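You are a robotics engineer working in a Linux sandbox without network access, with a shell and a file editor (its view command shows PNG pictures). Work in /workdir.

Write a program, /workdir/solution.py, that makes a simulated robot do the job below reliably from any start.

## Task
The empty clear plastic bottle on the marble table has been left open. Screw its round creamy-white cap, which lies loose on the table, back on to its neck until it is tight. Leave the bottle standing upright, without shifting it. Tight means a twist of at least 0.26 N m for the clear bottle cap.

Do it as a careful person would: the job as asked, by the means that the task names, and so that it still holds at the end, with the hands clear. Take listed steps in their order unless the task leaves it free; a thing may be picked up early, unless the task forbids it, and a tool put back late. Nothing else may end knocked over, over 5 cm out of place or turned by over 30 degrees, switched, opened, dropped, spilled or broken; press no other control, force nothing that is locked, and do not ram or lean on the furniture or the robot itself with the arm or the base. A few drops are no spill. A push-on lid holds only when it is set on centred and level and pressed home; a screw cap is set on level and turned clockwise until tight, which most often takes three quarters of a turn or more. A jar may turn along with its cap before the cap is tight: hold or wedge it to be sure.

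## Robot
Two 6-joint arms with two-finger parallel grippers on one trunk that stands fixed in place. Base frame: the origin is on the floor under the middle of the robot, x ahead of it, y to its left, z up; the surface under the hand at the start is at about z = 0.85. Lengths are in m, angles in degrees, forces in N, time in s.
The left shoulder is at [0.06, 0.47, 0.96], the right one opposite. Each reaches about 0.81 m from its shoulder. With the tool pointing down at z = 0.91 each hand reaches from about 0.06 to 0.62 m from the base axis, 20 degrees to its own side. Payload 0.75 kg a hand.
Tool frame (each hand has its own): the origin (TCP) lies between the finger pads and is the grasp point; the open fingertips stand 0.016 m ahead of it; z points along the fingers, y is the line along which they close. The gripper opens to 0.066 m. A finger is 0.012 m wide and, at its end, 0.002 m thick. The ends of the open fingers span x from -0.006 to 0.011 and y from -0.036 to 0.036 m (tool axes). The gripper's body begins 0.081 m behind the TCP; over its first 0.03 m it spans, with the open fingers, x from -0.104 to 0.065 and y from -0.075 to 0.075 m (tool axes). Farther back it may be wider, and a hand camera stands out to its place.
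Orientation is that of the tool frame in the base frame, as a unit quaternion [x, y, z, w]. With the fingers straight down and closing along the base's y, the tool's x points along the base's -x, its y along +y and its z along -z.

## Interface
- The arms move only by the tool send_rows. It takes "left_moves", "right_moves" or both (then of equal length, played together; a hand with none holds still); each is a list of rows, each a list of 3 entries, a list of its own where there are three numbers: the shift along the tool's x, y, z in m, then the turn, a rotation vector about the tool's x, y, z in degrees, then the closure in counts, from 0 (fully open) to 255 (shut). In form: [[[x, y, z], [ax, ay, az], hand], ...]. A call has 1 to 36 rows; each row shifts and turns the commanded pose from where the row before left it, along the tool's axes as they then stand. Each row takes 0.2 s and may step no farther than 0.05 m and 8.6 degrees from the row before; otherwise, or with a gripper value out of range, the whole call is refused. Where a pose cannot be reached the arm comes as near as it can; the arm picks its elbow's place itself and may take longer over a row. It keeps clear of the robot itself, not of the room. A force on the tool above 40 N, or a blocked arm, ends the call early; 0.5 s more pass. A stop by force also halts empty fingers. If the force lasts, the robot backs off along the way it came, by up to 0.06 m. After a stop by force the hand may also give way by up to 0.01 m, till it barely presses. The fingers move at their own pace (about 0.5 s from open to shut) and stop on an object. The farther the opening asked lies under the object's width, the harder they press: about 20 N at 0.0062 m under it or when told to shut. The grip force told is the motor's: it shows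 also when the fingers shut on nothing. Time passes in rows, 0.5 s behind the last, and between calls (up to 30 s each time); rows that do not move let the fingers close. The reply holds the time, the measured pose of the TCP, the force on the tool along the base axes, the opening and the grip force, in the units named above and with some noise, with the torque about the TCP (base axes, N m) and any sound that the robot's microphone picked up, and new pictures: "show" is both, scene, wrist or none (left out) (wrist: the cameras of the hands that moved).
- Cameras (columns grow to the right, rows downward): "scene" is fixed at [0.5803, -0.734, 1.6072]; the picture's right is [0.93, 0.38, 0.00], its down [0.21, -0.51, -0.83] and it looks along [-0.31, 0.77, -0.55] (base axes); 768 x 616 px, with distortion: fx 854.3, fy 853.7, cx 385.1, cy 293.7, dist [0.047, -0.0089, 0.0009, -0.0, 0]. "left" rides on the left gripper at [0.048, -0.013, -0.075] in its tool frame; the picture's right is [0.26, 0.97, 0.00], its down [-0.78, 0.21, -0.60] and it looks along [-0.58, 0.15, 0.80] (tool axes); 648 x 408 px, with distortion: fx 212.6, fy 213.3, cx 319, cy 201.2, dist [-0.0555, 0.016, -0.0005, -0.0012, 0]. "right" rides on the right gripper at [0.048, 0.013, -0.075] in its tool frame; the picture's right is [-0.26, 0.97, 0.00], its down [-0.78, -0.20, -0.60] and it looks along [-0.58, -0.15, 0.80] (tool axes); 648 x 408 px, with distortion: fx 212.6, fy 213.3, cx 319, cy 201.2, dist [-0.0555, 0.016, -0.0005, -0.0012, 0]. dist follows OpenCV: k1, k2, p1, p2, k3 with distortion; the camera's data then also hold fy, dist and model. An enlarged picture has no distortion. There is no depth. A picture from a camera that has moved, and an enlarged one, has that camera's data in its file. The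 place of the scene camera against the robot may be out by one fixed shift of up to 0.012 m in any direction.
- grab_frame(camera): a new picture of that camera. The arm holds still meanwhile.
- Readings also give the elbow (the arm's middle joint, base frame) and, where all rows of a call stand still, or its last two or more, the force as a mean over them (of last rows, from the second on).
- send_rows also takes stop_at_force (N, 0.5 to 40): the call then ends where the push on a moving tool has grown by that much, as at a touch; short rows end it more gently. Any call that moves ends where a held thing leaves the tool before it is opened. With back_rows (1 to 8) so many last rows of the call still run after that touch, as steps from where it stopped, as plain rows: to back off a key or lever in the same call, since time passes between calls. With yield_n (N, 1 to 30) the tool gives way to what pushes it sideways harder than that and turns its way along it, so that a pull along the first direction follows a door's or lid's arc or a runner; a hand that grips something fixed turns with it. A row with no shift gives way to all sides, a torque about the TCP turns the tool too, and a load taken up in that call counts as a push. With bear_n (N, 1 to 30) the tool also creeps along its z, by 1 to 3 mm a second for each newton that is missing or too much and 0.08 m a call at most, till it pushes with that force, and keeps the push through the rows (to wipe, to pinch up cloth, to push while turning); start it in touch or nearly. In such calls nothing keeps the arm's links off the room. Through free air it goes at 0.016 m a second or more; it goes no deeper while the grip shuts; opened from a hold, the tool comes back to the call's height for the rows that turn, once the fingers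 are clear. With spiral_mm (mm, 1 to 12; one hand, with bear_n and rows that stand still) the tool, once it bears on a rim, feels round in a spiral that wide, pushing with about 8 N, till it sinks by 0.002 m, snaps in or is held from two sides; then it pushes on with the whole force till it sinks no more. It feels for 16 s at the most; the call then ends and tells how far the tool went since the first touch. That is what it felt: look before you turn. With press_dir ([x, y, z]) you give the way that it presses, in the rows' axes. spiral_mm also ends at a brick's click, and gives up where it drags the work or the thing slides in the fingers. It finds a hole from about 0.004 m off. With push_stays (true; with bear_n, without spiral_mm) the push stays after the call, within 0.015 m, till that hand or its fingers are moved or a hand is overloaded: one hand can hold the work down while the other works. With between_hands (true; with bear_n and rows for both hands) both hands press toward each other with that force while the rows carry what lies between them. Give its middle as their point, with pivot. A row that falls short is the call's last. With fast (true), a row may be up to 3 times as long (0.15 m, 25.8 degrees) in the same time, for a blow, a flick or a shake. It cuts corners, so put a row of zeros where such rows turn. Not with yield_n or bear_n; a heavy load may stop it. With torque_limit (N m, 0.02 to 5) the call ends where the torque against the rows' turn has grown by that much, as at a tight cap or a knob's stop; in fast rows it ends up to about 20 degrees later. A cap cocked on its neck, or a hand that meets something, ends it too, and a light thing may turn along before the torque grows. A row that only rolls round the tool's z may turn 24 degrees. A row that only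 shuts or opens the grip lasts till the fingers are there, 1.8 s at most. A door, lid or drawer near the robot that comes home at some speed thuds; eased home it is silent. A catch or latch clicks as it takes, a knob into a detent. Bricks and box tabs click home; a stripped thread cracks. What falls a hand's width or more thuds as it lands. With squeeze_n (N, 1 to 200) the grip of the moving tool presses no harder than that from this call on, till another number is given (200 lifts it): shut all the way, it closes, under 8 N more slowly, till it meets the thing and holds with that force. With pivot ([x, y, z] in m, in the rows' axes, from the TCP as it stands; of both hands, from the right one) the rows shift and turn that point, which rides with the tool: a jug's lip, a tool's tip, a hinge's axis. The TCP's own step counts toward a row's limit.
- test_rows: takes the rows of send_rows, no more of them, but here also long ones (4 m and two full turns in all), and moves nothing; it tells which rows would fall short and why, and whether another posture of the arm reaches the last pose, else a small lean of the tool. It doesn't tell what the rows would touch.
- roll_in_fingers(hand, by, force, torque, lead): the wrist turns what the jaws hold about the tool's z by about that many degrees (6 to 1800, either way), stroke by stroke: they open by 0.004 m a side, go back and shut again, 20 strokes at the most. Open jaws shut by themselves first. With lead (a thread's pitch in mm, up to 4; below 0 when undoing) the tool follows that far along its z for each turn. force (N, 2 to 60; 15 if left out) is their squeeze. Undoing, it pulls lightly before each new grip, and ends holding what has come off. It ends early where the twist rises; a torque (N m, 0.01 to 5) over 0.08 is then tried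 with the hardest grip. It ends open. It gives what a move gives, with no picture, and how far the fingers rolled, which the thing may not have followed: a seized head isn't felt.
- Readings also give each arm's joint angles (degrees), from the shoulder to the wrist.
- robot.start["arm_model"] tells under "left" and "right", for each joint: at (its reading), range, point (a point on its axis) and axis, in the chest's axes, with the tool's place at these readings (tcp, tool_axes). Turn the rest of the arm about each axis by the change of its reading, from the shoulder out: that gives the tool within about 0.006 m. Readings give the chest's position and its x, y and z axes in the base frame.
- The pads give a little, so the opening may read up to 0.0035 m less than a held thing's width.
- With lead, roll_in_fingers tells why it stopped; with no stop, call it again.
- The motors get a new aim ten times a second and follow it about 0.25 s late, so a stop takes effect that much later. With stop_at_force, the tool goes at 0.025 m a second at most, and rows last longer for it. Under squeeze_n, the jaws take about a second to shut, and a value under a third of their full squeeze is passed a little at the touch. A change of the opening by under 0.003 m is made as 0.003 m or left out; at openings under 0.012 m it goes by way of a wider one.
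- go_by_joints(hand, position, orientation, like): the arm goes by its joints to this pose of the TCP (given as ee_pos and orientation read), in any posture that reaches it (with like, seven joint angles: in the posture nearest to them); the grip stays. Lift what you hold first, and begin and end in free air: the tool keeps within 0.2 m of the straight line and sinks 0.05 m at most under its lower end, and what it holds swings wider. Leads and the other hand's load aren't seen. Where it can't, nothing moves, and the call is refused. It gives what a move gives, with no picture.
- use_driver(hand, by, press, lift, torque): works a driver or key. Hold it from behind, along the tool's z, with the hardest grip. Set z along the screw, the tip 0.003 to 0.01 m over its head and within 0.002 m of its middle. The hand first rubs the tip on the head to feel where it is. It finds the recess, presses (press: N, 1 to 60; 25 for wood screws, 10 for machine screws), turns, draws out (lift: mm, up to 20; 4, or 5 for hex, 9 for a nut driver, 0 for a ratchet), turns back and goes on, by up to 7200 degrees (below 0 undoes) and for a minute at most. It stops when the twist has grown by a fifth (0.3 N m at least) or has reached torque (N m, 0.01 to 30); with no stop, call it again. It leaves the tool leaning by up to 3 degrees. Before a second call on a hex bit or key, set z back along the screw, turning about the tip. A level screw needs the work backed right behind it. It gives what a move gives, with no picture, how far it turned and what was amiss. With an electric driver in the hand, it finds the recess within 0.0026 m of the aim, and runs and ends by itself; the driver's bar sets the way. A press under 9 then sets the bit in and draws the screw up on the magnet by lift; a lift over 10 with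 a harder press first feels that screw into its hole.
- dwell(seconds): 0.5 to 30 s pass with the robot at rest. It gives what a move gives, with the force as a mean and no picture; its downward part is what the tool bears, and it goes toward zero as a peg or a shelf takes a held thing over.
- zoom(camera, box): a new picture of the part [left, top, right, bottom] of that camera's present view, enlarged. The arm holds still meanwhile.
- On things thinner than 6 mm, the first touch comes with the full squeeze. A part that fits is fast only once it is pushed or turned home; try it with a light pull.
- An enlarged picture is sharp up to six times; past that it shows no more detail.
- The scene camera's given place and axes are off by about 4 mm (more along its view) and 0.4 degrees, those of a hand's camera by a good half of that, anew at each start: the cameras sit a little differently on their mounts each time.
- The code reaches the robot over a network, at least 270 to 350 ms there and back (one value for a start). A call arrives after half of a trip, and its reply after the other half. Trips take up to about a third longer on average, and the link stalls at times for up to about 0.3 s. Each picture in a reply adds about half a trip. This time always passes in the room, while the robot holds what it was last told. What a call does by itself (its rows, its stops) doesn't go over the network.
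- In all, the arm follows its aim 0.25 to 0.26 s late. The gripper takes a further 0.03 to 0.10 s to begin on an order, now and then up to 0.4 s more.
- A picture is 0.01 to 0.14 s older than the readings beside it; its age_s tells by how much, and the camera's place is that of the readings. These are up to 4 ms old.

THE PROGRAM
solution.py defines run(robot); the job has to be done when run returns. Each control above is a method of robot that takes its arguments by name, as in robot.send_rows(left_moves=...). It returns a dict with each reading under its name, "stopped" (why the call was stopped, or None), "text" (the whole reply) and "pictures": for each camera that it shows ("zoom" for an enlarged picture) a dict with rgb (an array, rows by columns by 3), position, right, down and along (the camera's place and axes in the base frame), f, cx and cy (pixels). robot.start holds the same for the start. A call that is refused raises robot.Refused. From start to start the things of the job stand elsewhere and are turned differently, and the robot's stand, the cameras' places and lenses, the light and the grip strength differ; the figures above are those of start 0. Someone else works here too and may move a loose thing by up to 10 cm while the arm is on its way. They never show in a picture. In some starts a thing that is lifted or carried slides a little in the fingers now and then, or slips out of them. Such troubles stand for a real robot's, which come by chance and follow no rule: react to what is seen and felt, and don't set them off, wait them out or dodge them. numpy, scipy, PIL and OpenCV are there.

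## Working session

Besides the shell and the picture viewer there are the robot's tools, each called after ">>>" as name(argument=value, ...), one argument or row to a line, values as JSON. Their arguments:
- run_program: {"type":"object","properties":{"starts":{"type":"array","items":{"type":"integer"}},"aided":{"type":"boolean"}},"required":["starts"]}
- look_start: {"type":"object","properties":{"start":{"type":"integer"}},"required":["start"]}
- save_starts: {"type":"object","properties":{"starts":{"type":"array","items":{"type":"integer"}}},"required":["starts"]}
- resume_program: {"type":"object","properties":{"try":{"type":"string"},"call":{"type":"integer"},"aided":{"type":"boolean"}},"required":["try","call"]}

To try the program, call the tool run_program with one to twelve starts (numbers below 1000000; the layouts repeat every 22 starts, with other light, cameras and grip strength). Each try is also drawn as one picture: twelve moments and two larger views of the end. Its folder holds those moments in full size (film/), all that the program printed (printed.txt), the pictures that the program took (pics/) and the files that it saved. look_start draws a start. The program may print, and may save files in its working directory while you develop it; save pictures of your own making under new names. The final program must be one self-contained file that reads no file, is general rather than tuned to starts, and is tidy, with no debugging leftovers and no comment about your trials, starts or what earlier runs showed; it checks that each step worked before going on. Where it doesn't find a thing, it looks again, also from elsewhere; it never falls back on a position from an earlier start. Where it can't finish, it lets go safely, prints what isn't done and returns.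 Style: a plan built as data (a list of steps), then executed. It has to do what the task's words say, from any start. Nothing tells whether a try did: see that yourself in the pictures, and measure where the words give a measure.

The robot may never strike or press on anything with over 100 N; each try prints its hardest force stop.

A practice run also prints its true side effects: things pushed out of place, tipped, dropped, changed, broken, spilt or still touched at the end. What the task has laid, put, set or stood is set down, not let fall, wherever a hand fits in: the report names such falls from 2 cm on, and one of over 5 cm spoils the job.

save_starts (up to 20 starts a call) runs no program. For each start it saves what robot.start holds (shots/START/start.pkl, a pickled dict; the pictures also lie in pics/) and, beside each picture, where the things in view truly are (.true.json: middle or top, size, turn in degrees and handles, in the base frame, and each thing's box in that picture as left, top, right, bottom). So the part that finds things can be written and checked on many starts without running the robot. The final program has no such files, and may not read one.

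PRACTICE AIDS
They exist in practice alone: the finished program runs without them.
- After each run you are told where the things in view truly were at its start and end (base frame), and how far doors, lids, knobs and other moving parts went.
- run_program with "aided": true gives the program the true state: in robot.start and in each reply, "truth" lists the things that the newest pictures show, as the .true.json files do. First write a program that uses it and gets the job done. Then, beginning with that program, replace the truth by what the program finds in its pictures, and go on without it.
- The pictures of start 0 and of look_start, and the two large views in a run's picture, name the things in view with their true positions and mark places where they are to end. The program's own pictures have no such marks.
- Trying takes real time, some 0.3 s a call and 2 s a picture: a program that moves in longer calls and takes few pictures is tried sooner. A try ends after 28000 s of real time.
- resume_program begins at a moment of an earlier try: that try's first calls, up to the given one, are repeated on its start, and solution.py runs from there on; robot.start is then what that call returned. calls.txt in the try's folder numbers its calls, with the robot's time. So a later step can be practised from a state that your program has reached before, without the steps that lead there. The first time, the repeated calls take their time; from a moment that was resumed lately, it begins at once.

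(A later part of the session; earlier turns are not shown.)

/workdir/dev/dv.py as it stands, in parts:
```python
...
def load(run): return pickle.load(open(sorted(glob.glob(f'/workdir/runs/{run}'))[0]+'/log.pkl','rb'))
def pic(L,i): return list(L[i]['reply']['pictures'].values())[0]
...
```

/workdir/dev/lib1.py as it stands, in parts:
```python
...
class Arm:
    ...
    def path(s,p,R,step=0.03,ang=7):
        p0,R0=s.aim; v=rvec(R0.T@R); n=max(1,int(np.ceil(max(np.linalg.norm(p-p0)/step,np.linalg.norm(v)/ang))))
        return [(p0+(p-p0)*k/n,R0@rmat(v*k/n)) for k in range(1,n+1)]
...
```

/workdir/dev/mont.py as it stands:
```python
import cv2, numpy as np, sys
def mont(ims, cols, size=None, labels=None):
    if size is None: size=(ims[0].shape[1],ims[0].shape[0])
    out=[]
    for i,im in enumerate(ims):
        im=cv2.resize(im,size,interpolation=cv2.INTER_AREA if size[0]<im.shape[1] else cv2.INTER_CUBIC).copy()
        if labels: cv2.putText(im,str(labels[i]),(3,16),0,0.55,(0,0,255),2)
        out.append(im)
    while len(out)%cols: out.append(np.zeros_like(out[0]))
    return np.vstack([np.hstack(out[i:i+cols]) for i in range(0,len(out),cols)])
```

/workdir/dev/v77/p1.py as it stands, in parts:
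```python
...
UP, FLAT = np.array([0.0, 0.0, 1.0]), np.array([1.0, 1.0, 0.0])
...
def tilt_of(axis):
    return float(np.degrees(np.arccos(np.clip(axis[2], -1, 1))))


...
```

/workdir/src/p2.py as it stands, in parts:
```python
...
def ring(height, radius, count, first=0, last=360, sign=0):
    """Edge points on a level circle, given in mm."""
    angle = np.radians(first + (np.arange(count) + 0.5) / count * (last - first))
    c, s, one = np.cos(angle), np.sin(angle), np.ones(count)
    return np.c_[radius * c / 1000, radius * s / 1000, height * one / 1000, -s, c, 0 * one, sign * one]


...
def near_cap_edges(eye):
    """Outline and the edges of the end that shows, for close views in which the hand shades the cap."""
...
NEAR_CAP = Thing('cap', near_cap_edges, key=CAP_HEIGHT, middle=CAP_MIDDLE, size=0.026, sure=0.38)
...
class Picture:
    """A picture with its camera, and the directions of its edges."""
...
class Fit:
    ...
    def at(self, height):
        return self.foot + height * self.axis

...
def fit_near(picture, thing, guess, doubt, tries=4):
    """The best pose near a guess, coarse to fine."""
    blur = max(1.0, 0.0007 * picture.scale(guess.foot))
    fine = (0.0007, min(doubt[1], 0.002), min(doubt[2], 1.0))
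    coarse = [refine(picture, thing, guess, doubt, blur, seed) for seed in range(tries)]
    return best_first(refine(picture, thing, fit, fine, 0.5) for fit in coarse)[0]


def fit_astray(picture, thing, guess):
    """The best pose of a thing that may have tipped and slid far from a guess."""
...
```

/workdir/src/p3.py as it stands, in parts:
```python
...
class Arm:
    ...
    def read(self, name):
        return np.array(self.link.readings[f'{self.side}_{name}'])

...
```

```bash
cd /workdir && sed -n 283,438p src/p5.py
```

```text
            DBG.truth(f'holder open {self.holder.pose()[0]} {self.holder.read("width")}')  #DBG
        elif self.holder.closure:
            self.holder.grip(OPEN)
            DBG.truth(f'holder open {self.holder.pose()[0]} {self.holder.read("width")}')  #DBG

    def release_bottle(self):
        """If the holder is at the bottle: open it and back it out along its fingers."""
        holder = self.holder
        position, axes = holder.pose()
        if tilt_of(-axes[:, 2]) > 75 and position[2] < TABLE + 0.14:
            self.open_holder()
            position, axes = position + 0.01 * UP, holder.pose()[1]
            holder.go(position, axes, across=0.004, along=0.006, angle=3.0)
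            DBG.truth(f'holder up {holder.pose()[0]} {holder.read("contact_force")}')  #DBG
            holder.slide(position - 0.07 * axes[:, 2] + 0.01 * UP, axes, step=0.012)
            holder.slide(position - 0.14 * axes[:, 2] + 0.07 * UP, axes)

    # Handling the cap

    def take_cap(self, grasp):
        """Come down on the cap by sight, pinch it and lift it."""
        arm = self.worker
        position, axes = pinch_pose(self.cap, grasp.heading, grasp.lean)
        self.travel(arm, *self.over(position, axes))
        for distance, doubt in ((0.04, (0.005, 0.005, 2.5)), (0.018, (0.002, 0.002, 2.0))):
            arm.slide(*arm.nearest(position - distance * (axes[:, 2] - 0.3 * UP), axes))
            self.view_cap(doubt)
            position, axes = pinch_pose(self.cap, grasp.heading, grasp.lean)
        arm.go(position, axes, step=0.008, across=0.0015, along=0.003, angle=1.5)
        arm.press(seconds=1.6)
        DBG.truth('before pick')  #DBG
        arm.grip(SHUT)
        DBG.truth(f'picked {arm.read("width")} {arm.read("grip_force")}')  #DBG
        self.check_grip()
        position, axes = arm.pose()
        self.note_carried(self.cap, rest=(position, axes))
        arm.slide(*arm.nearest(position + 0.03 * UP, axes))
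        DBG.truth('lifted')  #DBG
        self.view_carried()

    def put_cap_down(self):
        """Empty the working hand: a cap that it carries is set down on the table."""
        arm = self.worker
        if self.carried and self.has_cap():
            position, axes = self.rest
            self.rise(arm, 0.18)
            self.release_bottle()
            self.park(self.holder)
            self.travel(arm, *self.over(position, axes))
            arm.slide(*arm.nearest(position + 0.025 * UP, axes))
            arm.go(position + 0.012 * UP, axes, step=0.008, across=0.004, along=0.004, angle=2.0)
            arm.press(seconds=3)
            DBG.truth('set down')  #DBG
            arm.grip(OPEN)
            DBG.truth('opened')  #DBG
            arm.slide(*arm.nearest(arm.pose()[0] + 0.04 * UP, axes), step=0.01)
            DBG.truth('off')  #DBG
        elif arm.closure:
            arm.grip(OPEN)
        self.carried = None

    def drag_cap(self, grasp, way):
        """Set the shut fingers on the cap and draw it along."""
        arm = self.worker
        arm.grip(SHUT, squeeze=10)
        position, axes = drag_pose(self.cap, self.bottle, grasp)
        self.travel(arm, *self.over(position, axes))
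        arm.slide(*arm.nearest(position - 0.04 * axes[:, 2], axes))
        self.view_cap((0.005, 0.005, 2.5))
        position, axes = drag_pose(self.cap, self.bottle, grasp)
        arm.go(position + 0.006 * UP, axes, step=0.008, across=0.003, along=0.003, angle=2.0)
        arm.press(seconds=2.4)
        DBG.truth('on top')  #DBG
        arm.slide(arm.pose()[0] + way, axes, step=0.005, **arm.lightly_down())
        DBG.truth('drawn')  #DBG
        arm.slide(*arm.nearest(arm.pose()[0] + 0.03 * UP, axes), step=0.01)

    def pass_cap(self, rest):
        """Pass an upended cap to the other hand, which so gets it from the top and can set it down at `rest`."""
        giver, taker, side = self.worker, self.holder, np.sign(self.worker.shoulder[1])
        lean = 90 + np.degrees(np.arctan2(self.carried.axis[0], self.carried.axis[2])) / 2
        giving, taking = hand_axes(-90 * side, lean), hand_axes(90 * side, lean, roll=90 * side)
        position, ahead = MEETING - giving @ self.carried.at(CAP_MIDDLE), taking[:, 2]
        self.park(giver)
        self.travel(giver, position + 0.08 * ahead * FLAT, giving)
        self.travel(taker, MEETING - 0.09 * ahead, taking)
        giver.slide(position, giving)
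        try:
            offered, camera = self.view_carried(), taker.camera
            picture = camera.close_up(camera.frame(), offered.foot, TILE / 2 + CAP.size)
            cap = best_first(refine(picture, CAP, pose, camera.doubt, 1.0) for pose in matches(picture, CAP, offered))[0]
            for distance in (0.045, 0.02, 0.003):
                guess = Fit(cap.at(CAP_HEIGHT) - CAP_HEIGHT * offered.axis, offered.axis)
                cap = self.confirm(camera, camera.frame(), NEAR_CAP, guess, (0.003, 0.004, 3.0))
                if not cap:
                    raise Failed('the cap is not to be seen in the other hand')
                taker.go(cap.at(CAP_MIDDLE) - taking @ PINCH - distance * ahead, taking, step=0.012, across=0.002, angle=2.0)
            DBG.truth('before take')  #DBG
            if abs(taker.grip(SHUT) - CAP_WIDTH) > 0.003:
                raise Failed('the other hand did not get the cap')
            self.work_with(taker)
            self.note_carried(cap, rest)
        finally:
            self.holder.grip(OPEN)
            position, axes = self.holder.pose()
            self.holder.slide(position - 0.09 * axes[:, 2], axes)
            DBG.truth('passed')  #DBG
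        self.park(giver)

    def move_cap(self, move):
        """Bring the cap to a better place or lie."""
        self.work_with(move.arm)
        start = self.cap.ground()
        if min(length(place - self.bottle) for place in (start, move.result.ground())) < 0.14:
            self.survey_bottle()
        error = self.sight_cap()
        if move.kind == 'drag':
            return self.drag_cap(move.grasp, move.result.ground() - start)
        self.take_cap(move.grasp)
        result = Fit(move.result.foot + error, move.result.axis)
        rest = pinch_pose(result, move.setting.heading, move.setting.lean)
        if move.kind == 'pass':
            self.pass_cap(rest)
        self.cap, self.rest = result, rest
        self.put_cap_down()

    def carry_lean(self):
        return np.degrees(np.arctan2(-self.carried.axis[0], -self.carried.axis[2]))

    def carry_pose(self, foot):
        """The pose that holds the carried cap level at a place."""
        for more in range(0, 40, 2):
            axes = hand_axes(self.worker.heading(self.bottle), self.carry_lean() + more)
            position = foot + CAP_MIDDLE * UP - axes @ self.carried.at(CAP_MIDDLE)
            if self.worker.reaches(position, axes):
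                break
        return position, axes

    def hover_cap(self):
        """Centre the carried cap just over the mouth, by sight. Gives the pose for that."""
        arm = self.worker
        position, axes = self.carry_pose(self.bottle + (MOUTH + 0.004) * UP)
        for _ in range(4):
            arm.go(position, axes, step=0.01)
            miss = self.view_neck()
            position = arm.pose()[0] - miss + 0.004 * UP
            if length(miss[:2]) < 0.0012:
                break
        return position, axes

    def lower_cap(self, position, axes):
        """Lower the hovering cap and press it, centring it anew while it is on the rim. Gives whether it went on."""
        arm = self.worker
        arm.slide(position - 0.009 * UP, axes, step=0.002)
        DBG('down')  #DBG
        miss = self.view_neck()
```

```bash
cd /workdir && cat src/p1.py src/p3.py
```

```text
"""Screw the loose cap on to the clear bottle.

One hand holds the bottle by its shoulder; the other fetches the cap, sets it on the neck and
turns it tight.  Both things are found by fitting their edges in the pictures.  The bottle, seen
from above, also shows how each hand truly stands, which the motors' readings do not.
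Lengths are in m and angles in degrees, unless a name or a comment says otherwise.
"""
from collections import Counter
from contextlib import suppress
from dataclasses import dataclass, replace
from functools import cached_property
from itertools import product
from typing import Callable

import cv2
import numpy as np
from scipy.spatial import cKDTree
from scipy.spatial.transform import Rotation

UP, FLAT = np.array([0.0, 0.0, 1.0]), np.array([1.0, 1.0, 0.0])
TABLE = 0.85

# Heights over the bottle's foot, and the cap's size.
HOLD_HEIGHT, CAP_SEAT, MOUTH = 0.085, 0.103, 0.112
CAP_HEIGHT, CAP_WIDTH = 0.016, 0.0425
CAP_MIDDLE = CAP_HEIGHT / 2

# Openings of the fingers.
OPEN, AJAR, SHUT = 0.066, 0.057, 0.0


class Failed(Exception):
    """A step did not work out. `resume` names the step to go on from, if not the usual one."""

    def __init__(self, reason, resume=None):
        super().__init__(reason)
        self.resume = resume


# ---------------------------------------------------------------- geometry

def unit(v):
    return v / np.linalg.norm(v, axis=-1, keepdims=True)


def length(v):
    return float(np.linalg.norm(v))


def turn(vector):
    """Rotation matrix of a rotation vector."""
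    return Rotation.from_rotvec(vector, degrees=True).as_matrix()


def turn_vector(matrix):
    return Rotation.from_matrix(matrix).as_rotvec(degrees=True)


def upright(axis):
    """The smallest rotation that makes an axis vertical."""
    return Rotation.align_vectors([UP], [axis])[0].as_matrix()


def tilt_of(axis):
    return float(np.degrees(np.arccos(np.clip(axis[2], -1, 1))))


def bearing(v):
    return float(np.degrees(np.arctan2(v[1], v[0])))


def direction(heading):
    return turn(heading * UP)[:, 0]


def wrap(angle):
    return (angle + 180) % 360 - 180


def hand_axes(heading, lean=0.0, roll=0.0):
    """Fingers down, then tipped forward along the heading by lean, then rolled clockwise."""
    return turn(heading * UP) @ turn([0, 180 - lean, 0]) @ turn(roll * UP)


def box_points(low, high):
    """Points that fill a box given in mm."""
    sides = [np.linspace(a, b, int(np.ceil((b - a) / 14)) + 1) for a, b in zip(low, high)]
    return np.stack(np.meshgrid(*sides), -1).reshape(-1, 3) / 1000


def gap(tree, points):
    """The least distance from some points to those of a k-d tree, up to 0.1 m."""
    return min(float(tree.query(points, distance_upper_bound=0.1)[0].min()), 0.1)


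# ---------------------------------------------------------------- the robot

class Link:
    """The robot, with its newest readings."""

    def __init__(self, robot):
        self.robot, self.readings = robot, dict(robot.start)
        self.pressing = False  # whether a hand at rest still presses; a stop of either hand ends that

    def call(self, control, **arguments):
        try:
            reply = getattr(self.robot, control)(**arguments)
        except self.robot.Refused as refusal:
            raise Failed(f'the robot refused: {refusal}') from refusal
        self.readings.update(reply)
        self.pressing = self.pressing and not reply.get('stopped')
        return reply


class Camera:
    """The fixed camera; `shift` is where it truly sits against its given place."""
    doubt = (0.003, 0.002, 0.2)

    def __init__(self, link, name):
        self.link, self.name, self.shift = link, name, np.zeros(3)

    def place(self, eye, axes):
        return eye + self.shift, axes

    def take(self, control, **arguments):
        data, = self.link.call(control, camera=self.name, **arguments)['pictures'].values()
        axes = Rotation.from_matrix(np.array([data['right'], data['down'], data['along']])).as_matrix()
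        return Picture(data, *self.place(np.array(data['position'], float), axes))

    def frame(self):
        return self.take('grab_frame')

    def close_up(self, frame, point, radius):
        """An enlarged picture of the ball round a point; `frame` is this camera's whole view."""
        size = np.array(frame.grey.shape[::-1])
        rim = frame.pixel(point + radius * np.vstack([frame.axes[:2], -frame.axes[:2]]))
        half = size * np.clip((np.ptp(rim, axis=0) / size).max(), 1 / 6, 0.98) / 2
        middle = np.clip((rim.min(0) + rim.max(0)) / 2, half, size - half)
        return self.take('zoom', box=[int(v) for v in (*(middle - half), *(middle + half))])


class HandCamera(Camera):
    """A hand's camera; its `shift` is in the tool frame."""
    doubt = (0.004, 0.006, 2.5)

    def __init__(self, arm):
        super().__init__(arm.link, arm.side)
        self.arm = arm

    def place(self, eye, axes):
        tcp, tool = self.arm.pose()
        return tcp + self.arm.level @ (eye - tcp) + tool @ self.shift, axes @ self.arm.level.T

    @cached_property
    def window(self):
        """A picture in the tool frame whose mask leaves out its border and the open fingers."""
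        frame, (tcp, tool) = self.frame(), self.arm.pose()
        window = Picture(frame.data, tool.T @ (frame.eye - tcp), frame.axes @ tool)
        cv2.rectangle(window.mask, (0, 0), window.mask.shape[::-1], 0, 30)
        for side in (1, -1):
            window.hide(finger_points(OPEN, side, (0, 55, 70)))
        return window

    def would_see(self, points, position, axes):
        """Which of some points would be in view with the open hand at a pose."""
        pixels = self.window.pixel((points - position) @ axes)
        return cv2.remap(self.window.mask, pixels[None], None, cv2.INTER_NEAREST)[0]


class Arm:
    """One arm. Orientations are true ones: `level` turns what the motors read into them."""
    JOINTS = [0, 1, 3, 4, 5, 6]
    SLACK = np.array([0.05, 0.8, 0.4, 0.1, 0.15, 0.1])  # half the play that friction leaves a joint
    SAG = np.array([0, -0.4, 0, 0, -0.1, 0])            # its aim less its angle, in the middle of the play
    NIMBLE = [0, 3, 4, 5]                               # the joints with little play
    WRIST, REACH = 0.2, 0.59                            # TCP to wrist, and wrist to shoulder at most

    def __init__(self, link, side):
        self.link, self.side = link, side
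        model, chest = link.readings['arm_model'][side], np.array(link.readings['chest position'])
        self.home_joints = np.array(model['at'])[self.JOINTS]
        self.joint_axes = unit(np.array(model['axis'])[self.JOINTS])
        self.joint_points = np.array(model['point'])[self.JOINTS] + chest
        self.limits = np.array(model['range'])[self.JOINTS]
        self.home = np.array(model['tcp']) + chest, Rotation.from_matrix(np.array(model['tool_axes']).T).as_matrix()
        self.shoulder = self.joint_points[1]
        self.level = np.eye(3)
        self.camera = HandCamera(self)
        self.closure = 0
        self.aim = self.joints()  # the joint angles from which the next rows are reckoned

    def read(self, name):
        return np.array(self.link.readings[f'{self.side}_{name}'])

    def pose(self):
        return self.read('ee_pos'), self.level @ Rotation.from_quat(self.read('orientation')).as_matrix()

    def heading(self, point):
        return bearing(point - self.shoulder)

    # Kinematics

    def forward(self, joints):
        """Position, orientation and Jacobian (per radian) of the tool, and where the joints are."""
        rotation, shift, axes, points = np.eye(3), np.zeros(3), [], []
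        for axis, point, step in zip(self.joint_axes, self.joint_points,
                                     turn(self.joint_axes * (joints - self.home_joints)[:, None])):
            axes.append(rotation @ axis)
            points.append(rotation @ point + shift)
            shift = shift + rotation @ (point - step @ point)
            rotation = rotation @ step
        position = rotation @ self.home[0] + shift
        jacobian = np.vstack([np.cross(axes, position - np.array(points)).T, np.transpose(axes)])
        return position, self.level @ rotation @ self.home[1], jacobian, points

    def inverse(self, position, axes, joints):
        """The joint angles near the given ones for a pose, or None."""
        weight = np.array([1, 1, 1, 0.2, 0.2, 0.2])
        for _ in range(60):
            at, facing_now, jacobian, _ = self.forward(joints)
            error = weight * np.r_[position - at, np.radians(self.level.T @ turn_vector(axes @ facing_now.T))]
            if length(error) < 2e-5:
                return joints
            jacobian = weight[:, None] * jacobian
            step = np.degrees(np.linalg.solve(jacobian.T @ jacobian + 1e-5 * np.eye(6), jacobian.T @ error))
            joints = joints + step / max(1, np.abs(step).max() / 15)
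        return None

    def joints(self):
        read = self.read('joint angles')[self.JOINTS]
        exact = self.inverse(*self.pose(), read)
        return read if exact is None else exact

    def reaches(self, position, axes):
        return length(position - self.WRIST * (self.level.T @ axes)[:, 2] - self.shoulder) < self.REACH

    def posture_for(self, position, axes, margin=10):
        """Joint angles for a pose, with the elbow up and a margin to their ends, or None."""
        swivel = self.home_joints[0] + self.joint_axes[0, 2] * (self.heading(position) - self.heading(self.home[0]))
        for pitch in (80, -45):
            joints = self.inverse(position, axes, np.array([swivel, 15, 85, 0, pitch, 0.0]))
            if joints is None or abs(wrap(joints[3])) > 80:
                continue
            joints = wrap(joints)
            if joints[4] < 0 and abs(joints[3]) > 25:  # a forearm rolled right over keeps the wrist bent the usual way
                joints = wrap(joints * [1, 1, 1, 1, -1, 1] + [0, 0, 0, 180, 0, 180])
            if np.minimum(joints - self.limits[:, 0], self.limits[:, 1] - joints).min() > margin:
                return joints
        return None

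    def posture(self, position, axes):
        joints = self.posture_for(position, axes, margin=0)
        if joints is None:
            raise Failed(f'the {self.side} hand cannot reach {np.round(position, 2)}')
        return joints

    def pointing_at(self, point, distance=0.0, roll=0.0):
        """The steepest pose within reach in which the hand points at a point from a distance."""
        for lean in range(0, 80, 2):
            axes = hand_axes(self.heading(point), lean, roll)
            if self.reaches(point - distance * axes[:, 2], axes):
                break
        return point - distance * axes[:, 2], axes

    def nearest(self, position, axes):
        """The pose, drawn towards the shoulder as far as the reach asks, or the wrist of a hand that points back."""
        inward = unit((self.shoulder - position) * FLAT)
        for distance in np.arange(0, 0.3, 0.005):
            drawn = position + distance * inward
            if self.reaches(drawn, axes) and (axes[:, 2] @ inward < 0.1 or self.posture_for(drawn, axes, 4) is not None):
                break
        return drawn, axes

    def body(self, joints):
        """Points that fill the hand and the forearm in a posture."""
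        position, axes, _, points = self.forward(joints)
        forearm = np.linspace(position - self.WRIST * axes[:, 2], points[2], 12)
        rods = [forearm + offset for offset in 0.035 * np.vstack([np.eye(3), -np.eye(3)])]
        return np.vstack([position + OPEN_HAND @ axes.T, *rods])

    # Motion

    def send(self, aims, **options):
        """Run the joints through a list of aims. Gives the last reply."""
        poses = [self.forward(aim)[:2] for aim in [self.aim, *aims]]
        rows = [[(old.T @ (to - at)).tolist(), turn_vector(old.T @ new).tolist(), self.closure]
                for (at, old), (to, new) in zip(poses, poses[1:])]
        before = self.joints()
        for first in range(0, len(rows), 36):
            reply = self.link.call('send_rows', **{f'{self.side}_moves': rows[first:first + 36]}, **options)
            if reply['stopped'] or 'out of reach' in reply['text']:
                self.aim = self.joints()
                return reply
        now = self.joints()
        play = np.where(np.abs(now - before) > 0.2, np.sign(now - before) * self.SLACK,
                        np.clip(aims[-1] - now - self.SAG, -1.5 * self.SLACK, 1.5 * self.SLACK))
        self.aim = now + self.SAG + (0 if 'bear_n' in options else play)
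        return reply

    def drive(self, aims, step, **options):
        """Move along aims, in rows no longer than step."""
        path = [self.aim]
        for aim in aims:
            start, count = path[-1], 1
            while True:
                piece = np.linspace(start, aim, count + 1)
                poses = [self.forward(joints) for joints in piece]
                if all(length(a[0] - b[0]) < step and length(turn_vector(a[1].T @ b[1])) < 8.4
                       for a, b in zip(poses, poses[1:])):
                    break
                count += 1 + count // 4
            path.extend(piece[1:])
        stopped = self.send(path[1:] + path[-1:], **options)['stopped']
        (position, axes), (to, new) = self.pose(), self.forward(path[-1])[:2]
        if stopped or length(to - position) > 0.06 or length(turn_vector(axes.T @ new)) > 10:
            raise Failed(f'the {self.side} hand was stopped on its way')

    def aim_for(self, joints):
        return joints + self.SAG + self.SLACK * np.clip((joints - self.joints()) / 0.1, -1, 1)

    def swing(self, position, axes, step=0.04):
        """Go to a pose by the joints."""
        joints = self.posture(position, axes)
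        if joints[4] * self.aim[4] > 0:
            return self.drive([self.aim_for(joints)], step)
        # The wrist bends through straight on the way, which rows of poses cannot describe.
        reply = self.link.call('go_by_joints', hand=self.side, position=position.tolist(), like=np.insert(joints, 2, 0).tolist(),
                               orientation=Rotation.from_matrix(self.level.T @ axes).as_quat().tolist())
        DBG('by joints', joints, self.joints(), reply['time_s'])  #DBG
        if reply['stopped']:
            self.aim = self.joints()
            raise Failed(f'the {self.side} hand was stopped on its way')
        self.aim = joints

    def slide(self, position, axes, step=0.025, **options):
        """Go to a pose in a straight line."""
        start, old = self.pose()
        first = joints = self.joints()
        rotation = turn_vector(old.T @ axes)
        count = int(max(length(position - start) / 0.02, length(rotation) / 8)) + 1
        path = []
        for share in np.arange(1, count + 1) / count:
            joints = self.inverse(start + share * (position - start), old @ turn(share * rotation), joints)
            if joints is None:
                raise Failed(f'the {self.side} hand cannot reach {np.round(position, 2)}')
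            path.append(joints)
        self.drive([b + self.SAG + self.SLACK * np.clip((b - a) / 0.1, -1, 1)
                    for a, b in zip([first, *path], path)], step, **options)

    def settle(self, position, axes, across=0.0008, along=0.002, angle=0.7):
        """Work off what friction has left of a move, with the nimble joints alone where they will do."""
        for _ in range(8):
            at, now = self.pose()
            weight = np.zeros((6, 6))
            weight[:3, :3] = now.T / np.array([across, across, along])[:, None]
            weight[3:, 3:] = np.eye(3) / np.radians(angle)
            error = weight @ np.r_[position - at, np.radians(self.level.T @ turn_vector(axes @ now.T))]
            DBG('settle', self.side, (now.T @ (position - at) * 1000).round(1), turn_vector(now.T @ axes).round(1))  #DBG
            if length(error[:3]) < 1 and length(error[3:]) < 1.2:
                return
            joints = self.joints()
            jacobian = weight @ self.forward(joints)[2]
            step = np.zeros(6)
            step[self.NIMBLE] = np.linalg.lstsq(jacobian[:, self.NIMBLE], error, rcond=None)[0]
            if length(jacobian @ step - error) > 0.9:
                step = np.linalg.solve(jacobian.T @ jacobian + 10 * np.eye(6), jacobian.T @ error)
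            step, lag = np.degrees(step), self.aim - joints
            lead = np.where(step > 0, np.maximum(lag, self.SAG + self.SLACK), np.minimum(lag, self.SAG - self.SLACK))
            self.drive([joints + np.where(np.abs(step) > 0.03, step + lead, self.SAG)], 0.02)

    def go(self, position, axes, step=0.025, **tolerances):
        self.slide(position, axes, step)
        self.settle(position, axes, **tolerances)

    def lightly_down(self):
        """The options of a move that bears down lightly."""
        return dict(bear_n=4, press_dir=(self.pose()[1].T @ -UP).tolist())

    def press(self, seconds, **options):
        self.send([self.aim] * round(seconds / 0.2), **self.lightly_down(), **options)

    def turn_about(self, pivot, rotation, **options):
        """Turn about a point of the tool, by a rotation vector in its axes."""
        count, still = int(np.ceil(length(rotation) / 8)), [0, 0, 0]
        rows = [[still, (rotation / count).tolist(), self.closure]] * count + [[still, still, self.closure]] * 2
        self.link.call('send_rows', **{f'{self.side}_moves': rows}, pivot=pivot.tolist(), **options)
        self.aim = self.joints() + self.SAG

    def twist(self, angle, pivot, **options):
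        """Turn clockwise about the vertical through a point of the tool, bearing down. Gives angle and torque."""
        before = self.pose()[1]
        down = before.T @ -UP
        self.turn_about(pivot, angle * down, **self.lightly_down(), **options)
        axes = self.pose()[1]
        return -turn_vector(axes @ before.T)[2], -(self.level @ self.read('wrist_torque')) @ axes[:, 2] / down[2]

    def nudge(self, shift, **options):
        """Shift the fingertips of a hand that points down a little sideways, by the wrist: it has the least play."""
        axes = self.pose()[1]
        x, y = np.linalg.solve(axes[:2, :2], shift[:2])
        self.turn_about(np.array([0, 0, -self.WRIST]), np.degrees([-y, x, 0]) / self.WRIST, **options)

    def nod(self, angle):
        """Tip a level hand down about a point behind the wrist: all joints then press together, like a spring."""
        self.turn_about(np.array([0, 0, -2 * self.WRIST]), np.array([0, angle, 0]))

    def grip(self, opening, squeeze=40):
        """Open or shut the fingers where the hand is. Gives the opening they came to."""
        self.closure = int(round(255 * (1 - opening / OPEN)))
        self.send([self.joints() + self.SAG], squeeze_n=squeeze)
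        return float(self.read('width'))
```

```bash
cd /workdir && cat src/hook.py dev/mk dev/final dev/lg2 dev/fits.py dev/t9.py src/x1.py src/x11.py; ls; ls runs 2>/dev/null | tail -5
```

```text
import pickle as _pk, time as _time
np.set_printoptions(precision=4, suppress=True, linewidth=220)
class _Dbg:
    def __init__(s): s.f=open('log.txt','w'); s.log=[]; s.T={}; s.link=None; s.fits=[]; s.base=0
    def __call__(s,*a): print(f'[{s.base+len(s.log)-1}]',*a,file=s.f,flush=True)
    def rec(s,name,kw,r):
        for o in r.get('truth',[]) or []:
            if 'clear' in o['name']: s.T[o['name']]=o
        keep={k:v for k,v in r.items() if k not in('truth',)}
        s.log.append(dict(name=name,kw=kw,reply=keep,truth=dict(s.T),state={k:v for k,v in s.link.readings.items() if k not in('text','truth','arm_model','pictures')}))
        ex=[l for l in r['text'].split('\n') if not l.startswith(('left_','right_','chest','time')) and 'joints allow' not in l and 'f, cx' not in l and l!='taken' and 'stopped in' not in l and 'stops so far' not in l]
        if ex or r['stopped']: s('  #',name,r['stopped'],ex)
    def tr(s):
        return ' '.join(f"{k[-3:]}{o['centre']} y{o['yaw']} t{o['tilt']}" for k,o in sorted(s.T.items()))
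    def truth(s,msg): s('T',msg,s.tr())
    def fit(s,p,thing,fit,tag):
        o=s.T.get('clear bottle' if thing.name=='bottle' else 'clear bottle cap'); e=''
        if o: e=((fit.at(0.056 if thing.name=='bottle' else 0.008)-o['centre'])*1000).round(1)
        s('fit',thing.name,tag,round(fit.score,2),fit.foot,np.degrees(fit.axis[:2]).round(1),e)
        F=facing(fit.foot,fit.axis,p.eye); s.fits.append((len(s.log)-1,f'{thing.name} {fit.score:.2f}',p.pixel(fit.foot+thing.edges(F@(p.eye-fit.foot))[:,:3]@F),dict(eye=p.eye,axes=p.axes,foot=fit.foot,axis=fit.axis)))
    def fingers(s,ps,a,A,w,sc,p,R):
        s('fingers',round(float(np.sort(sc)[-2]),2),sc.round(2),(R.T@(a-p)*1000).round(1),turn_vector(R.T@A).round(1))
        for q in ps:
            i=[k for k,e in enumerate(s.log) if any(d is q.data for d in (e['reply'].get('pictures') or {}).values())][0]
            s.fits.append((i,f'fingers {sc[ps.index(q)]:.2f}',q.pixel(a+finger_edges(A.T@(q.eye-a),w)[:,:3]@A.T),dict(eye=q.eye,axes=q.axes,p=a,R=A,w=w)))
    def save(s):
        for e in s.log:
            for d in (e['reply'].get('pictures') or {}).values():
                if 'rgb' in d: d['jpg']=cv2.imencode('.jpg',d.pop('rgb'),[cv2.IMWRITE_JPEG_QUALITY,97])[1]
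        _pk.dump(s.log,open('log.pkl','wb')); _pk.dump(s.fits,open('fits.pkl','wb'))
    def keep(s,job,name):
        d=dict(job={k:v for k,v in job.__dict__.items() if k not in('link','arms','scene','worker','holder','table')},bare=job.table.bare,worker=job.worker.side,T=s.T,call=s.base+len(s.log)-1,readings={k:v for k,v in job.link.readings.items() if k!='pictures'},
               arms=[({k:v for k,v in a.__dict__.items() if k not in('link','camera')},a.camera.shift) for a in job.arms])
        d['job']={k:(('Fit',v.foot,v.axis) if isinstance(v,Fit) else v) for k,v in d['job'].items()}
        _pk.dump(d,open(name+'.pkl','wb')); s('KEEP',name)
    def restore(s,robot,path=None):
        if path is None:
            import glob
            def miss(p):
                r=_pk.load(open(p,'rb'))['readings']; return sum(np.abs(np.array(r[k])-robot.start[k]).sum() for k in('left_joint angles','right_joint angles','time_s'))
            path=min([p for p in glob.glob('/workdir/runs/*/k*.pkl') if p.split('/')[3]>'032'],key=miss); print(path,miss(path))
        d=_pk.load(open(path,'rb')); job=Job(robot); s.base=d['call']; s.T={**d['T'],**s.T}; job.link.readings={**d['readings'],**job.link.readings}
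        job.__dict__.update({k:(Fit(*v[1:]) if isinstance(v,tuple) and v and isinstance(v[0],str) else v) for k,v in d['job'].items()})
        for a,(x,sh) in zip(job.arms,d['arms']): a.__dict__.update(x); a.camera.shift=sh
        job.table.bare=d['bare']
        job.worker,job.holder=job.arms if d['worker']=='left' else job.arms[::-1]
        return job
DBG=_Dbg()
_init,_call=Link.__init__,Link.call
def _i(s,robot): _init(s,robot); DBG.link=s; DBG.rec('start',{},{**robot.start,'pictures':{}})
def _c(s,control,**kw): r=_call(s,control,**kw); DBG.rec(control,kw,r); return r
Link.__init__,Link.call=_i,_c
#!/bin/bash
cd /workdir; cat src/p1.py src/p2.py src/p3.py src/p4.py src/p5.py src/hook.py src/${1}.py > solution.py; python -c "import ast;ast.parse(open('solution.py').read())" && wc -l solution.py
#!/bin/bash
cd /workdir; cat src/p1.py src/p2.py src/p3.py src/p4.py src/p5.py | grep -v '#DBG$' > solution.py
python - <<'P'
import ast,re
s=open('solution.py').read(); t=ast.parse(s); assert 'DBG' not in s
names=set()
for n in ast.walk(t):
    if isinstance(n,(ast.FunctionDef,ast.ClassDef)): names.add(n.name)
    if isinstance(n,ast.Name) and isinstance(n.ctx,ast.Store): names.add(n.id)
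    if isinstance(n,ast.Attribute) and isinstance(n.ctx,ast.Store): names.add(n.attr)
    if isinstance(n,ast.alias): names.add(n.asname or n.name)
print('once:',[n for n in names if len(re.findall(r'\b'+n+r'\b',s))<2])
for f in ast.walk(t):
    if isinstance(f,ast.FunctionDef):
        st={n.id for n in ast.walk(f) if isinstance(n,ast.Name) and isinstance(n.ctx,ast.Store)}|{a.arg for a in f.args.args}
        ld={n.id for n in ast.walk(f) if isinstance(n,ast.Name) and isinstance(n.ctx,ast.Load)}
        if st-ld-{'_','self'}: print('unused',f.name,st-ld-{'_','self'})
print(len(s.split('\n')),'lines; longest',max(map(len,s.split('\n'))))
P
#!/bin/bash
grep -v -e settle -e travel -e '] fit' -e ' carried ' -e 'T turned' runs/$1*/log.txt | sed -E 's/ +/ /g' | cut -c1-170 | sed -n "1,${2:-40}p"
from dv import *
d=sorted(glob.glob(f'runs/{sys.argv[1]}'))[-1]; L=pickle.load(open(d+'/log.pkl','rb')); F=pickle.load(open(d+'/fits.pkl','rb'))
sel=F[slice(*[int(a) if a else None for a in sys.argv[2].split(':')])] if len(sys.argv)>2 else F
S=int(sys.argv[3]) if len(sys.argv)>3 else 300; ims=[];lab=[]
for i,name,u,_ in sel:
    im=cv2.imdecode(pic(L,i)['jpg'],1)[...,::-1]; H,W=im.shape[:2]
    lo=np.clip(u.min(0)-25,0,[W-20,H-20]).astype(int); hi=np.clip(u.max(0)+25,lo+20,[W,H]).astype(int); im=im[lo[1]:hi[1],lo[0]:hi[0]]; k=S/max(im.shape[:2])
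    im=cv2.resize(np.ascontiguousarray(im),None,fx=k,fy=k,interpolation=cv2.INTER_CUBIC)
    for p in np.clip((u-lo+.5)*k-.5,-999,9999): cv2.circle(im,(int(p[0]*16),int(p[1]*16)),12,(0,0,255),-1,cv2.LINE_AA,4)
    c=np.zeros((S+1,S+1,3),np.uint8); c[:im.shape[0],:im.shape[1]]=im; ims.append(c); lab.append(f'{i} {name}')
cv2.imwrite('view/a.png',mont(ims,min(len(ims),1800//S),None,lab))
from dv import *
exec(''.join(open(f'src/p{i}.py').read() for i in (1,2)))
ims=[];lab=[]
for run,calls in (('077_start162',[135,144,151,165]),('072_start145',[123]),('074_start134',[132,145])):
    d='runs/'+run; L=pickle.load(open(d+'/log.pkl','rb')); F=pickle.load(open(d+'/fits.pkl','rb'))
    T=open(d+'/log.txt').read().split('\n'); base=int(T[0].split(']')[0][1:]) if run[:3] in('072','074') else 0
    base=[int(l.split(']')[0][1:]) for l in T if ' fit ' in l][0]-F[0][0]
    if calls is None: continue
    for c in calls:
        k=[j for j,f in enumerate(F) if f[0]==c-base][0]; e=L[c-base]
        side=e['kw']['camera']
        prev=[f for f in F[:k] if f[1].startswith('cap') and float(f[1][4:])>0.43][-1]
        x=F[k][3]; p=prev[3]
        # previous pose against the camera
        foot=x['eye']+x['axes'].T@(p['axes']@(p['foot']-p['eye'])); axis=x['axes'].T@(p['axes']@p['axis'])
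        data=dict(pic(L,c-base)); data['rgb']=cv2.imdecode(data['jpg'],1)
        P=Picture(data,x['eye'],x['axes']); y=Rotation.from_quat(e['state'][side+'_orientation']).as_matrix()[:,1]
        mid=foot+CAP_MIDDLE*axis; t=time.time(); fits=[]
        if run[:3]=='077' and c>140: foot,axis=np.array([0.3093,-0.0333,0.8469+.103]),UP; mid=foot+.008*UP
        f=fit_astray(P,NEAR_CAP,Fit(foot,axis)); fits=[f]
        print(run,c,[round(g.score,2) for g in fits],np.degrees(np.arccos(f.axis@axis)).round(),((f.at(.008)-mid)*1000).round(1),round(time.time()-t,1))
        Fr=facing(f.foot,f.axis,P.eye); ims.append(draw(P,f.foot+NEAR_CAP.edges(Fr@(P.eye-f.foot))[:,:3]@Fr,enh=False)); lab.append(f'{run} {c}')
cv2.imwrite('view/a.png',mont(ims,4,None,lab))
_run=run
def run(robot):
    try: _run(robot)
    finally: DBG.save()
def loop(job,first,stop=None):
    names=[s.name for s in PLAN]; n=0; i=names.index(first)
    while i<len(PLAN) and names[i]!=stop:
        st=PLAN[i]; DBG('==',st.name,job.link.readings['time_s'])
        try:
            st.action(job); i+=1
        except Failed as e:
            DBG('FAILED',e); DBG.truth(''); print('FAILED',st.name,':',e); n+=1
            if n>4: break
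            i=names.index(e.resume or st.resume)
def run(robot):
    job=DBG.restore(robot)
    job.link.pressing=job.holder.closure>0 and job.holder.read('contact_force')[2]>7
    try: loop(job,'set the cap on the neck' if job.carried else 'see that the cap sits level')
    finally: DBG.save()
dev
pics
runs
shots
solution.py
src
start0
view
087_start121
087_start130
087_start16
087_start160
087_start6
```

```bash
cd /workdir && grep -n -e 'astray' -e '==' runs/087_start130/log.txt | tail -22; python - <<'P'
import pickle
F=pickle.load(open('runs/087_start130/fits.pkl','rb'))
print([(j,f[0],f[1]) for j,f in enumerate(F) if 205<f[0]<245])
P
```

```text
190:[222] == see that the cap sits level 305.6
193:[227] fit cap astray 0.62 [ 0.4247 -0.0566  0.9499] [ -6. -36.] [ 2.9 -3.6 -3.9]
196:[227] == set the cap on the neck 314.1
198:[230] fit cap astray 0.66 [ 0.4274 -0.0575  0.9505] [-20.6 -29.8] [ 2.5 -3.7 -3.3]
208:[244] fit cap astray 0.67 [ 0.425  -0.0621  0.9489] [1.  0.5] [ 4.1 -4.  -3.1]
215:[248] == clear the view 345.9
230:[266] == find the bottle 384.2
241:[279] == find the cap 398.6
247:[286] == choose the hands 398.6
250:[286] == look the bottle over 398.6
257:[293] == measure the neck 409.2
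264:[299] == line up the holding hand 419.1
285:[328] == pick up the cap 478.6
301:[346] == carry the cap to the bottle 499.0
308:[353] == hold the bottle 506.9
322:[366] == set the cap on the neck 530.0
346:[388] == see that the cap sits level 549.9
349:[393] fit cap astray 0.61 [ 0.4266 -0.0613  0.9485] [0.9 1.5] [ 1.7 -3.1 -3.5]
351:[393] == screw the cap tight 558.4
418:[488] == let go 694.0
426:[495] == check the result 706.0
429:[497] == withdraw the hands 706.0
[(41, 209, 'cap 0.65'), (42, 211, 'bottle 0.42'), (43, 214, 'cap 0.64'), (44, 216, 'bottle 0.39'), (45, 220, 'cap 0.68'), (46, 222, 'bottle 0.28'), (47, 227, 'cap 0.62'), (48, 230, 'cap 0.66'), (49, 242, 'cap 0.48'), (50, 244, 'cap 0.67')]
```

```bash
cd /workdir && sed -n 183,216p runs/087_start130/log.txt | cut -c1-200; python dev/fits.py 087_start130 45:51 400
```

```text
[218] spiral
[220] fit cap right 0.68 [ 0.4246 -0.0616  0.9477] [0.8 0.1] [ 3.7 -4.6 -4.3]
[220] carried [0.0058 0.0001 0.0091] [-14.7238  -0.3615]
[222] fit bottle neck 0.28 [ 0.4242 -0.0627  0.8451] [-0.   0.5] [ 3.2 -5.3 -4.9]
[222] T miss [ 0.6  0.2 -9.4] piv -15  tle[0.421, -0.057, 0.906] y99.0 t0 cap[0.421, -0.057, 0.96] y-111.0 t0
[222] T released tle[0.421, -0.057, 0.906] y99.0 t0 cap[0.421, -0.057, 0.96] y-111.0 t0
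[222] KEEP k10
[222] == see that the cap sits level 305.6
[224] stroke 10 118.43111576438706 68.43111576438706
[224] travel right 0 [0.013 0.013 0.03 ]
[227] fit cap astray 0.62 [ 0.4247 -0.0566  0.9499] [ -6. -36.] [ 2.9 -3.6 -3.9]
[227] FAILED the cap sits askew
[227] T  tle[0.422, -0.058, 0.906] y99.0 t0 cap[0.421, -0.058, 0.96] y-111.0 t0
[227] == set the cap on the neck 314.1
[227] travel right 0 [0.025 0.014 0.014]
[230] fit cap astray 0.66 [ 0.4274 -0.0575  0.9505] [-20.6 -29.8] [ 2.5 -3.7 -3.3]
[231] settle right [-1.4  0.  -2.9] [-0.1 -0.6 -0. ]
[232] settle right [ 0.6 -0.9 -2.9] [ 0.1  0.1 -0.1]
[233] settle right [ 3.4 -0.   6.3] [-0.   0.8 -0.2]
[234] settle right [-0.9  0.3 -3.5] [-0.1 -0.2  0.2]
[235] settle right [1.2 0.1 4.1] [-0.2  0.2 -0.1]
[236] settle right [-1.  -0.1 -4.2] [ 0.2 -0.2 -0.2]
[237] settle right [0.5 0.4 3.1] [-0.   0.2  0.2]
[238] settle right [-0.7  0.4 -3. ] [-0.1 -0.2  0.2]
[242] fit cap right 0.48 [ 0.4283 -0.0573  0.9492] [-24.8 -32.9] [ 2.8 -3.9 -5.2]
[244] fit cap astray 0.67 [ 0.425  -0.0621  0.9489] [1.  0.5] [ 4.1 -4.  -3.1]
[244] carried [0.0027 0.     0.0079] [-5.1257 -0.2256]
[246] fit bottle view 0.22 [ 0.4243 -0.0621  0.8458] [0.1 0. ] [ 3.4 -4.1 -4.2]
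[247]   # send_rows stopped in row 3 (right hand): the force on the tool passed its limit at 40 N (the readings are from after the stop); the commanded pose is now the measured one []
[248] T pulled 19.3 [-18.3 -22.1  -9. ] tle[0.421, -0.058, 0.906] y99.0 t0 cap[0.421, -0.058, 0.98] y-111.0 t0
[248] FAILED the right hand was stopped on its way
[248] T  tle[0.421, -0.058, 0.906] y99.0 t0 cap[0.421, -0.058, 0.98] y-111.0 t0
[248] == clear the view 345.9
[250] T holder open [ 0.4291 -0.051   0.9339] 0.0655 tle[0.421, -0.058, 0.906] y99.0 t0 cap[0.409, -0.07, 1.019] y-111.0 t1
```

View /workdir/view/a.png

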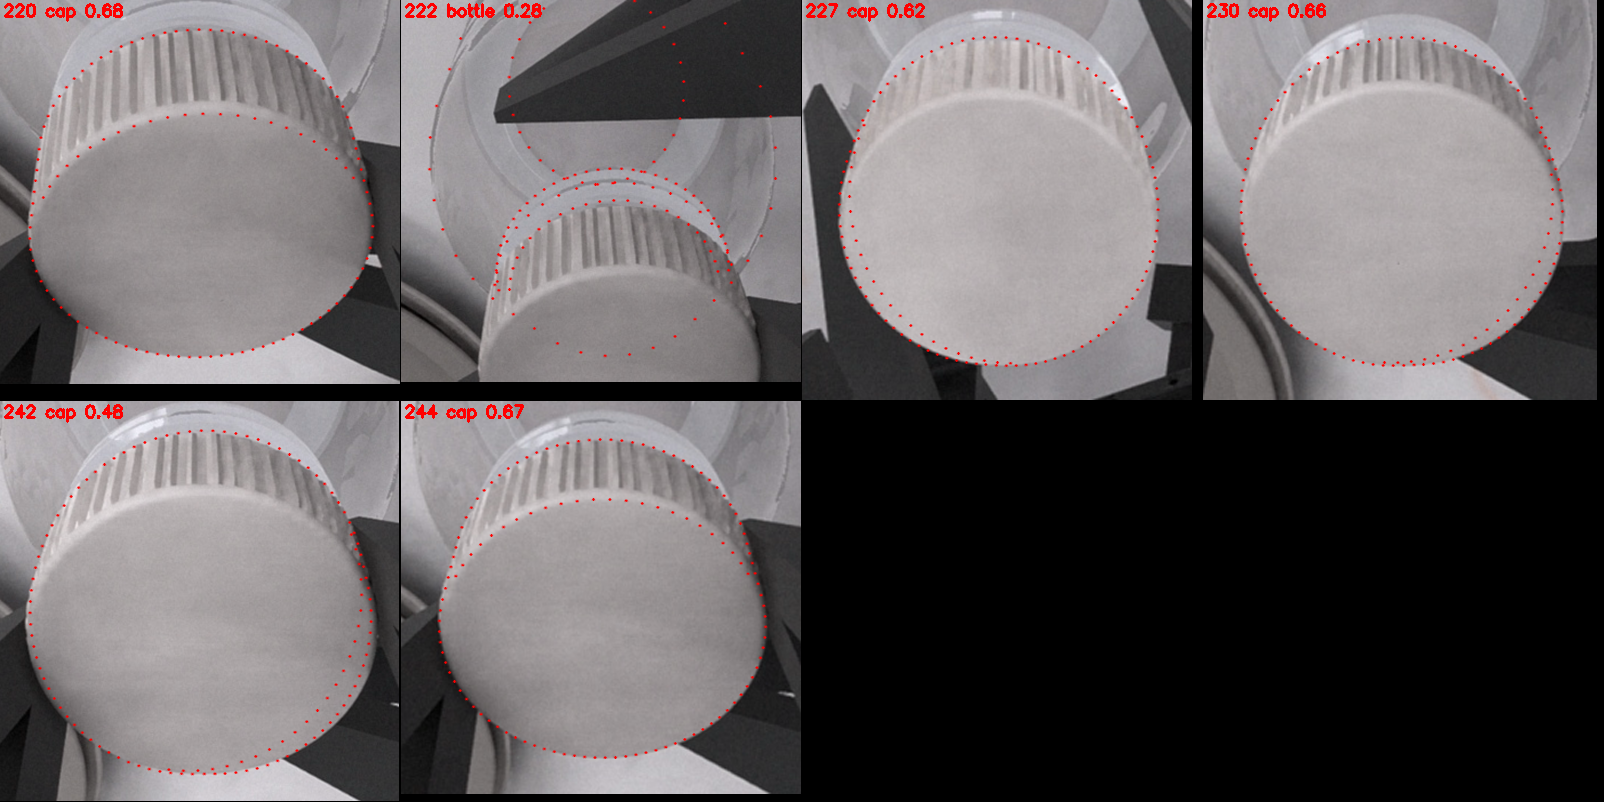

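```bash
cd /workdir && cat > dev/t10.py <<'P'
from dv import *
exec(''.join(open(f'src/p{i}.py').read() for i in (1,2)))
def ribbed(eye):
    parts=[near_cap_edges(eye)]
    if eye[0]>0.03:
        ribs=np.vstack([ring(h,21.7,16,-45,45) for h in (4,10)]); ribs[:,3:6]=UP
        parts.append(ribs)
    return np.vstack(parts)
RIB=replace(NEAR_CAP,edges=ribbed)
ims=[];lab=[]
cases=[]
for d in sorted(glob.glob('runs/08*'))+sorted(glob.glob('runs/07[89]*')):
    if not os.path.exists(d+'/fits.pkl'): continue
    T=[l for l in open(d+'/log.txt') if '] fit ' in l or '] fingers' in l]
    F=pickle.load(open(d+'/fits.pkl','rb'))
    if not T: continue
    base=int(T[0].split(']')[0][1:])-F[0][0]
    for l in T:
        if 'astray' in l: cases.append((d,int(l.split(']')[0][1:]),base,l.strip()))
print(len(cases))
part=int(sys.argv[1])
for d,c,base,l in cases[part::2]:
    L=pickle.load(open(d+'/log.pkl','rb')); F=pickle.load(open(d+'/fits.pkl','rb'))
    x=[f for f in F if f[0]==c-base][0][3]
    data=dict(pic(L,c-base)); data['rgb']=cv2.imdecode(data['jpg'],1)
    P=Picture(data,x['eye'],x['axes']); old=Fit(x['foot'],x['axis'])
    guess=Fit(old.at(.008)-.008*UP+np.array([.002,-.002,.001]),UP)
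    t=time.time(); f=fit_astray(P,RIB,guess); n=fit_near(P,NEAR_CAP,guess,(0.004,0.004,3.0),6)
    tr=L[c-base]['truth'].get('clear bottle cap',{}).get('tilt')
    print(d[5:],c,'old',l.split('astray')[1][:5],round(tilt_of(old.axis)),'| rib',round(f.score,2),round(tilt_of(f.axis)),((f.at(.008)-old.at(.008))*1000).round(1),'| narrow',round(n.score,2),round(tilt_of(n.axis)),'| true',tr,round(time.time()-t,1),flush=True)
P
grep -n "^import\|^from" dev/dv.py; (python dev/t10.py 0 > /tmp/a0 2>&1 & python dev/t10.py 1 > /tmp/a1 2>&1; wait); cat /tmp/a0 /tmp/a1 | sort
```

```text
1:import pickle,glob,sys,time
3:import numpy as np, cv2
4:from mont import mont
           ^^
           ^^
    if not os.path.exists(d+'/fits.pkl'): continue
    if not os.path.exists(d+'/fits.pkl'): continue
  File "/workdir/dev/t10.py", line 13, in <module>
  File "/workdir/dev/t10.py", line 13, in <module>
NameError: name 'os' is not defined. Did you forget to import 'os'?
NameError: name 'os' is not defined. Did you forget to import 'os'?
Traceback (most recent call last):
Traceback (most recent call last):
```

```bash
cd /workdir && sed -i '1a import os' dev/t10.py; (python dev/t10.py 0 > /tmp/a0 2>&1 & python dev/t10.py 1 > /tmp/a1 2>&1; wait); cat /tmp/a0 /tmp/a1 | sort
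```

```text
078_start162 142 old  0.58 24 | rib 0.57 23 [-0.1  0.  -0. ] | narrow 0.38 10 | true 23 2.2
078_start162 145 old  0.59 23 | rib 0.58 23 [-0.  -0.   0.1] | narrow 0.41 7 | true 23 2.4
078_start162 189 old  0.65 2 | rib 0.61 2 [ 0.  0. -0.] | narrow 0.64 1 | true 0 2.2
079_start162 143 old  0.66 2 | rib 0.59 2 [ 0.  0. -0.] | narrow 0.66 2 | true 0 2.3
080_start162 145 old  0.66 2 | rib 0.6 2 [ 0.1 -0.  -0.1] | narrow 0.65 1 | true 0 2.2
081_start162 153 old  0.64 2 | rib 0.59 2 [ 0.   0.  -0.1] | narrow 0.64 2 | true 0 2.1
082_start145 130 old  0.75 1 | rib 0.69 32 [-2.3  3.  -4.3] | narrow 0.74 0 | true 0 2.1
083_start145 147 old  0.74 0 | rib 0.67 31 [-2.1  2.8 -3.9] | narrow 0.73 0 | true 0 2.0
084_start162 154 old  0.65 2 | rib 0.6 2 [ 0.   0.  -0.1] | narrow 0.65 2 | true 0 2.2
085_start134 169 old  0.73 2 | rib 0.67 2 [ 0.  0. -0.] | narrow 0.73 2 | true 0 2.1
086_start165 141 old  0.74 2 | rib 0.69 2 [ 0.  -0.   0.1] | narrow 0.74 2 | true None 2.1
086_start166 150 old  0.72 2 | rib 0.65 2 [-0.   0.1  0.1] | narrow 0.71 2 | true None 2.1
086_start167 160 old  0.74 1 | rib 0.66 2 [ 0.   0.  -0.1] | narrow 0.73 2 | true None 2.2
086_start168 142 old  0.78 1 | rib 0.74 14 [ 2.   1.6 -3.4] | narrow 0.77 1 | true None 2.1
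086_start169 149 old  0.68 2 | rib 0.63 2 [ 0. -0.  0.] | narrow 0.67 2 | true None 2.2
086_start170 134 old  0.7  2 | rib 0.63 2 [ 0.1  0.1 -0.2] | narrow 0.7 2 | true None 2.1
086_start171 187 old  0.77 1 | rib 0.69 1 [ 0.1  0.  -0.2] | narrow 0.76 1 | true None 2.3
086_start172 145 old  0.66 3 | rib 0.61 3 [ 0.1  0.  -0.2] | narrow 0.65 3 | true None 2.1
086_start173 145 old  0.73 0 | rib 0.64 0 [ 0.  -0.1  0.1] | narrow 0.72 0 | true None 2.2
086_start175 147 old  0.77 2 | rib 0.72 34 [ 4.4  1.7 -5.4] | narrow 0.76 2 | true None 2.3
087_start121 233 old  0.74 1 | rib 0.7 1 [ 0.1  0.  -0.2] | narrow 0.74 1 | true 0 2.3
087_start130 227 old  0.62 40 | rib 0.57 2 [-0.3  1.  -0. ] | narrow 0.62 1 | true 0 2.4
087_start130 230 old  0.66 39 | rib 0.62 2 [0.5 0.2 0.3] | narrow 0.67 2 | true 0 2.3
087_start130 244 old  0.67 1 | rib 0.61 1 [ 0. -0.  0.] | narrow 0.66 1 | true 0 2.4
087_start130 393 old  0.61 2 | rib 0.56 1 [-0.2  0.4 -0.5] | narrow 0.6 2 | true 0 2.3
087_start16 240 old  0.76 1 | rib 0.7 1 [-0.   0.  -0.1] | narrow 0.75 1 | true 0 2.5
087_start160 240 old  0.63 2 | rib 0.59 1 [ 0.1 -0.2  0.1] | narrow 0.62 1 | true 0 2.3
087_start6 240 old  0.73 1 | rib 0.71 34 [-2.7  2.2 -3.6] | narrow 0.72 1 | true 0 2.4
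28
28
```

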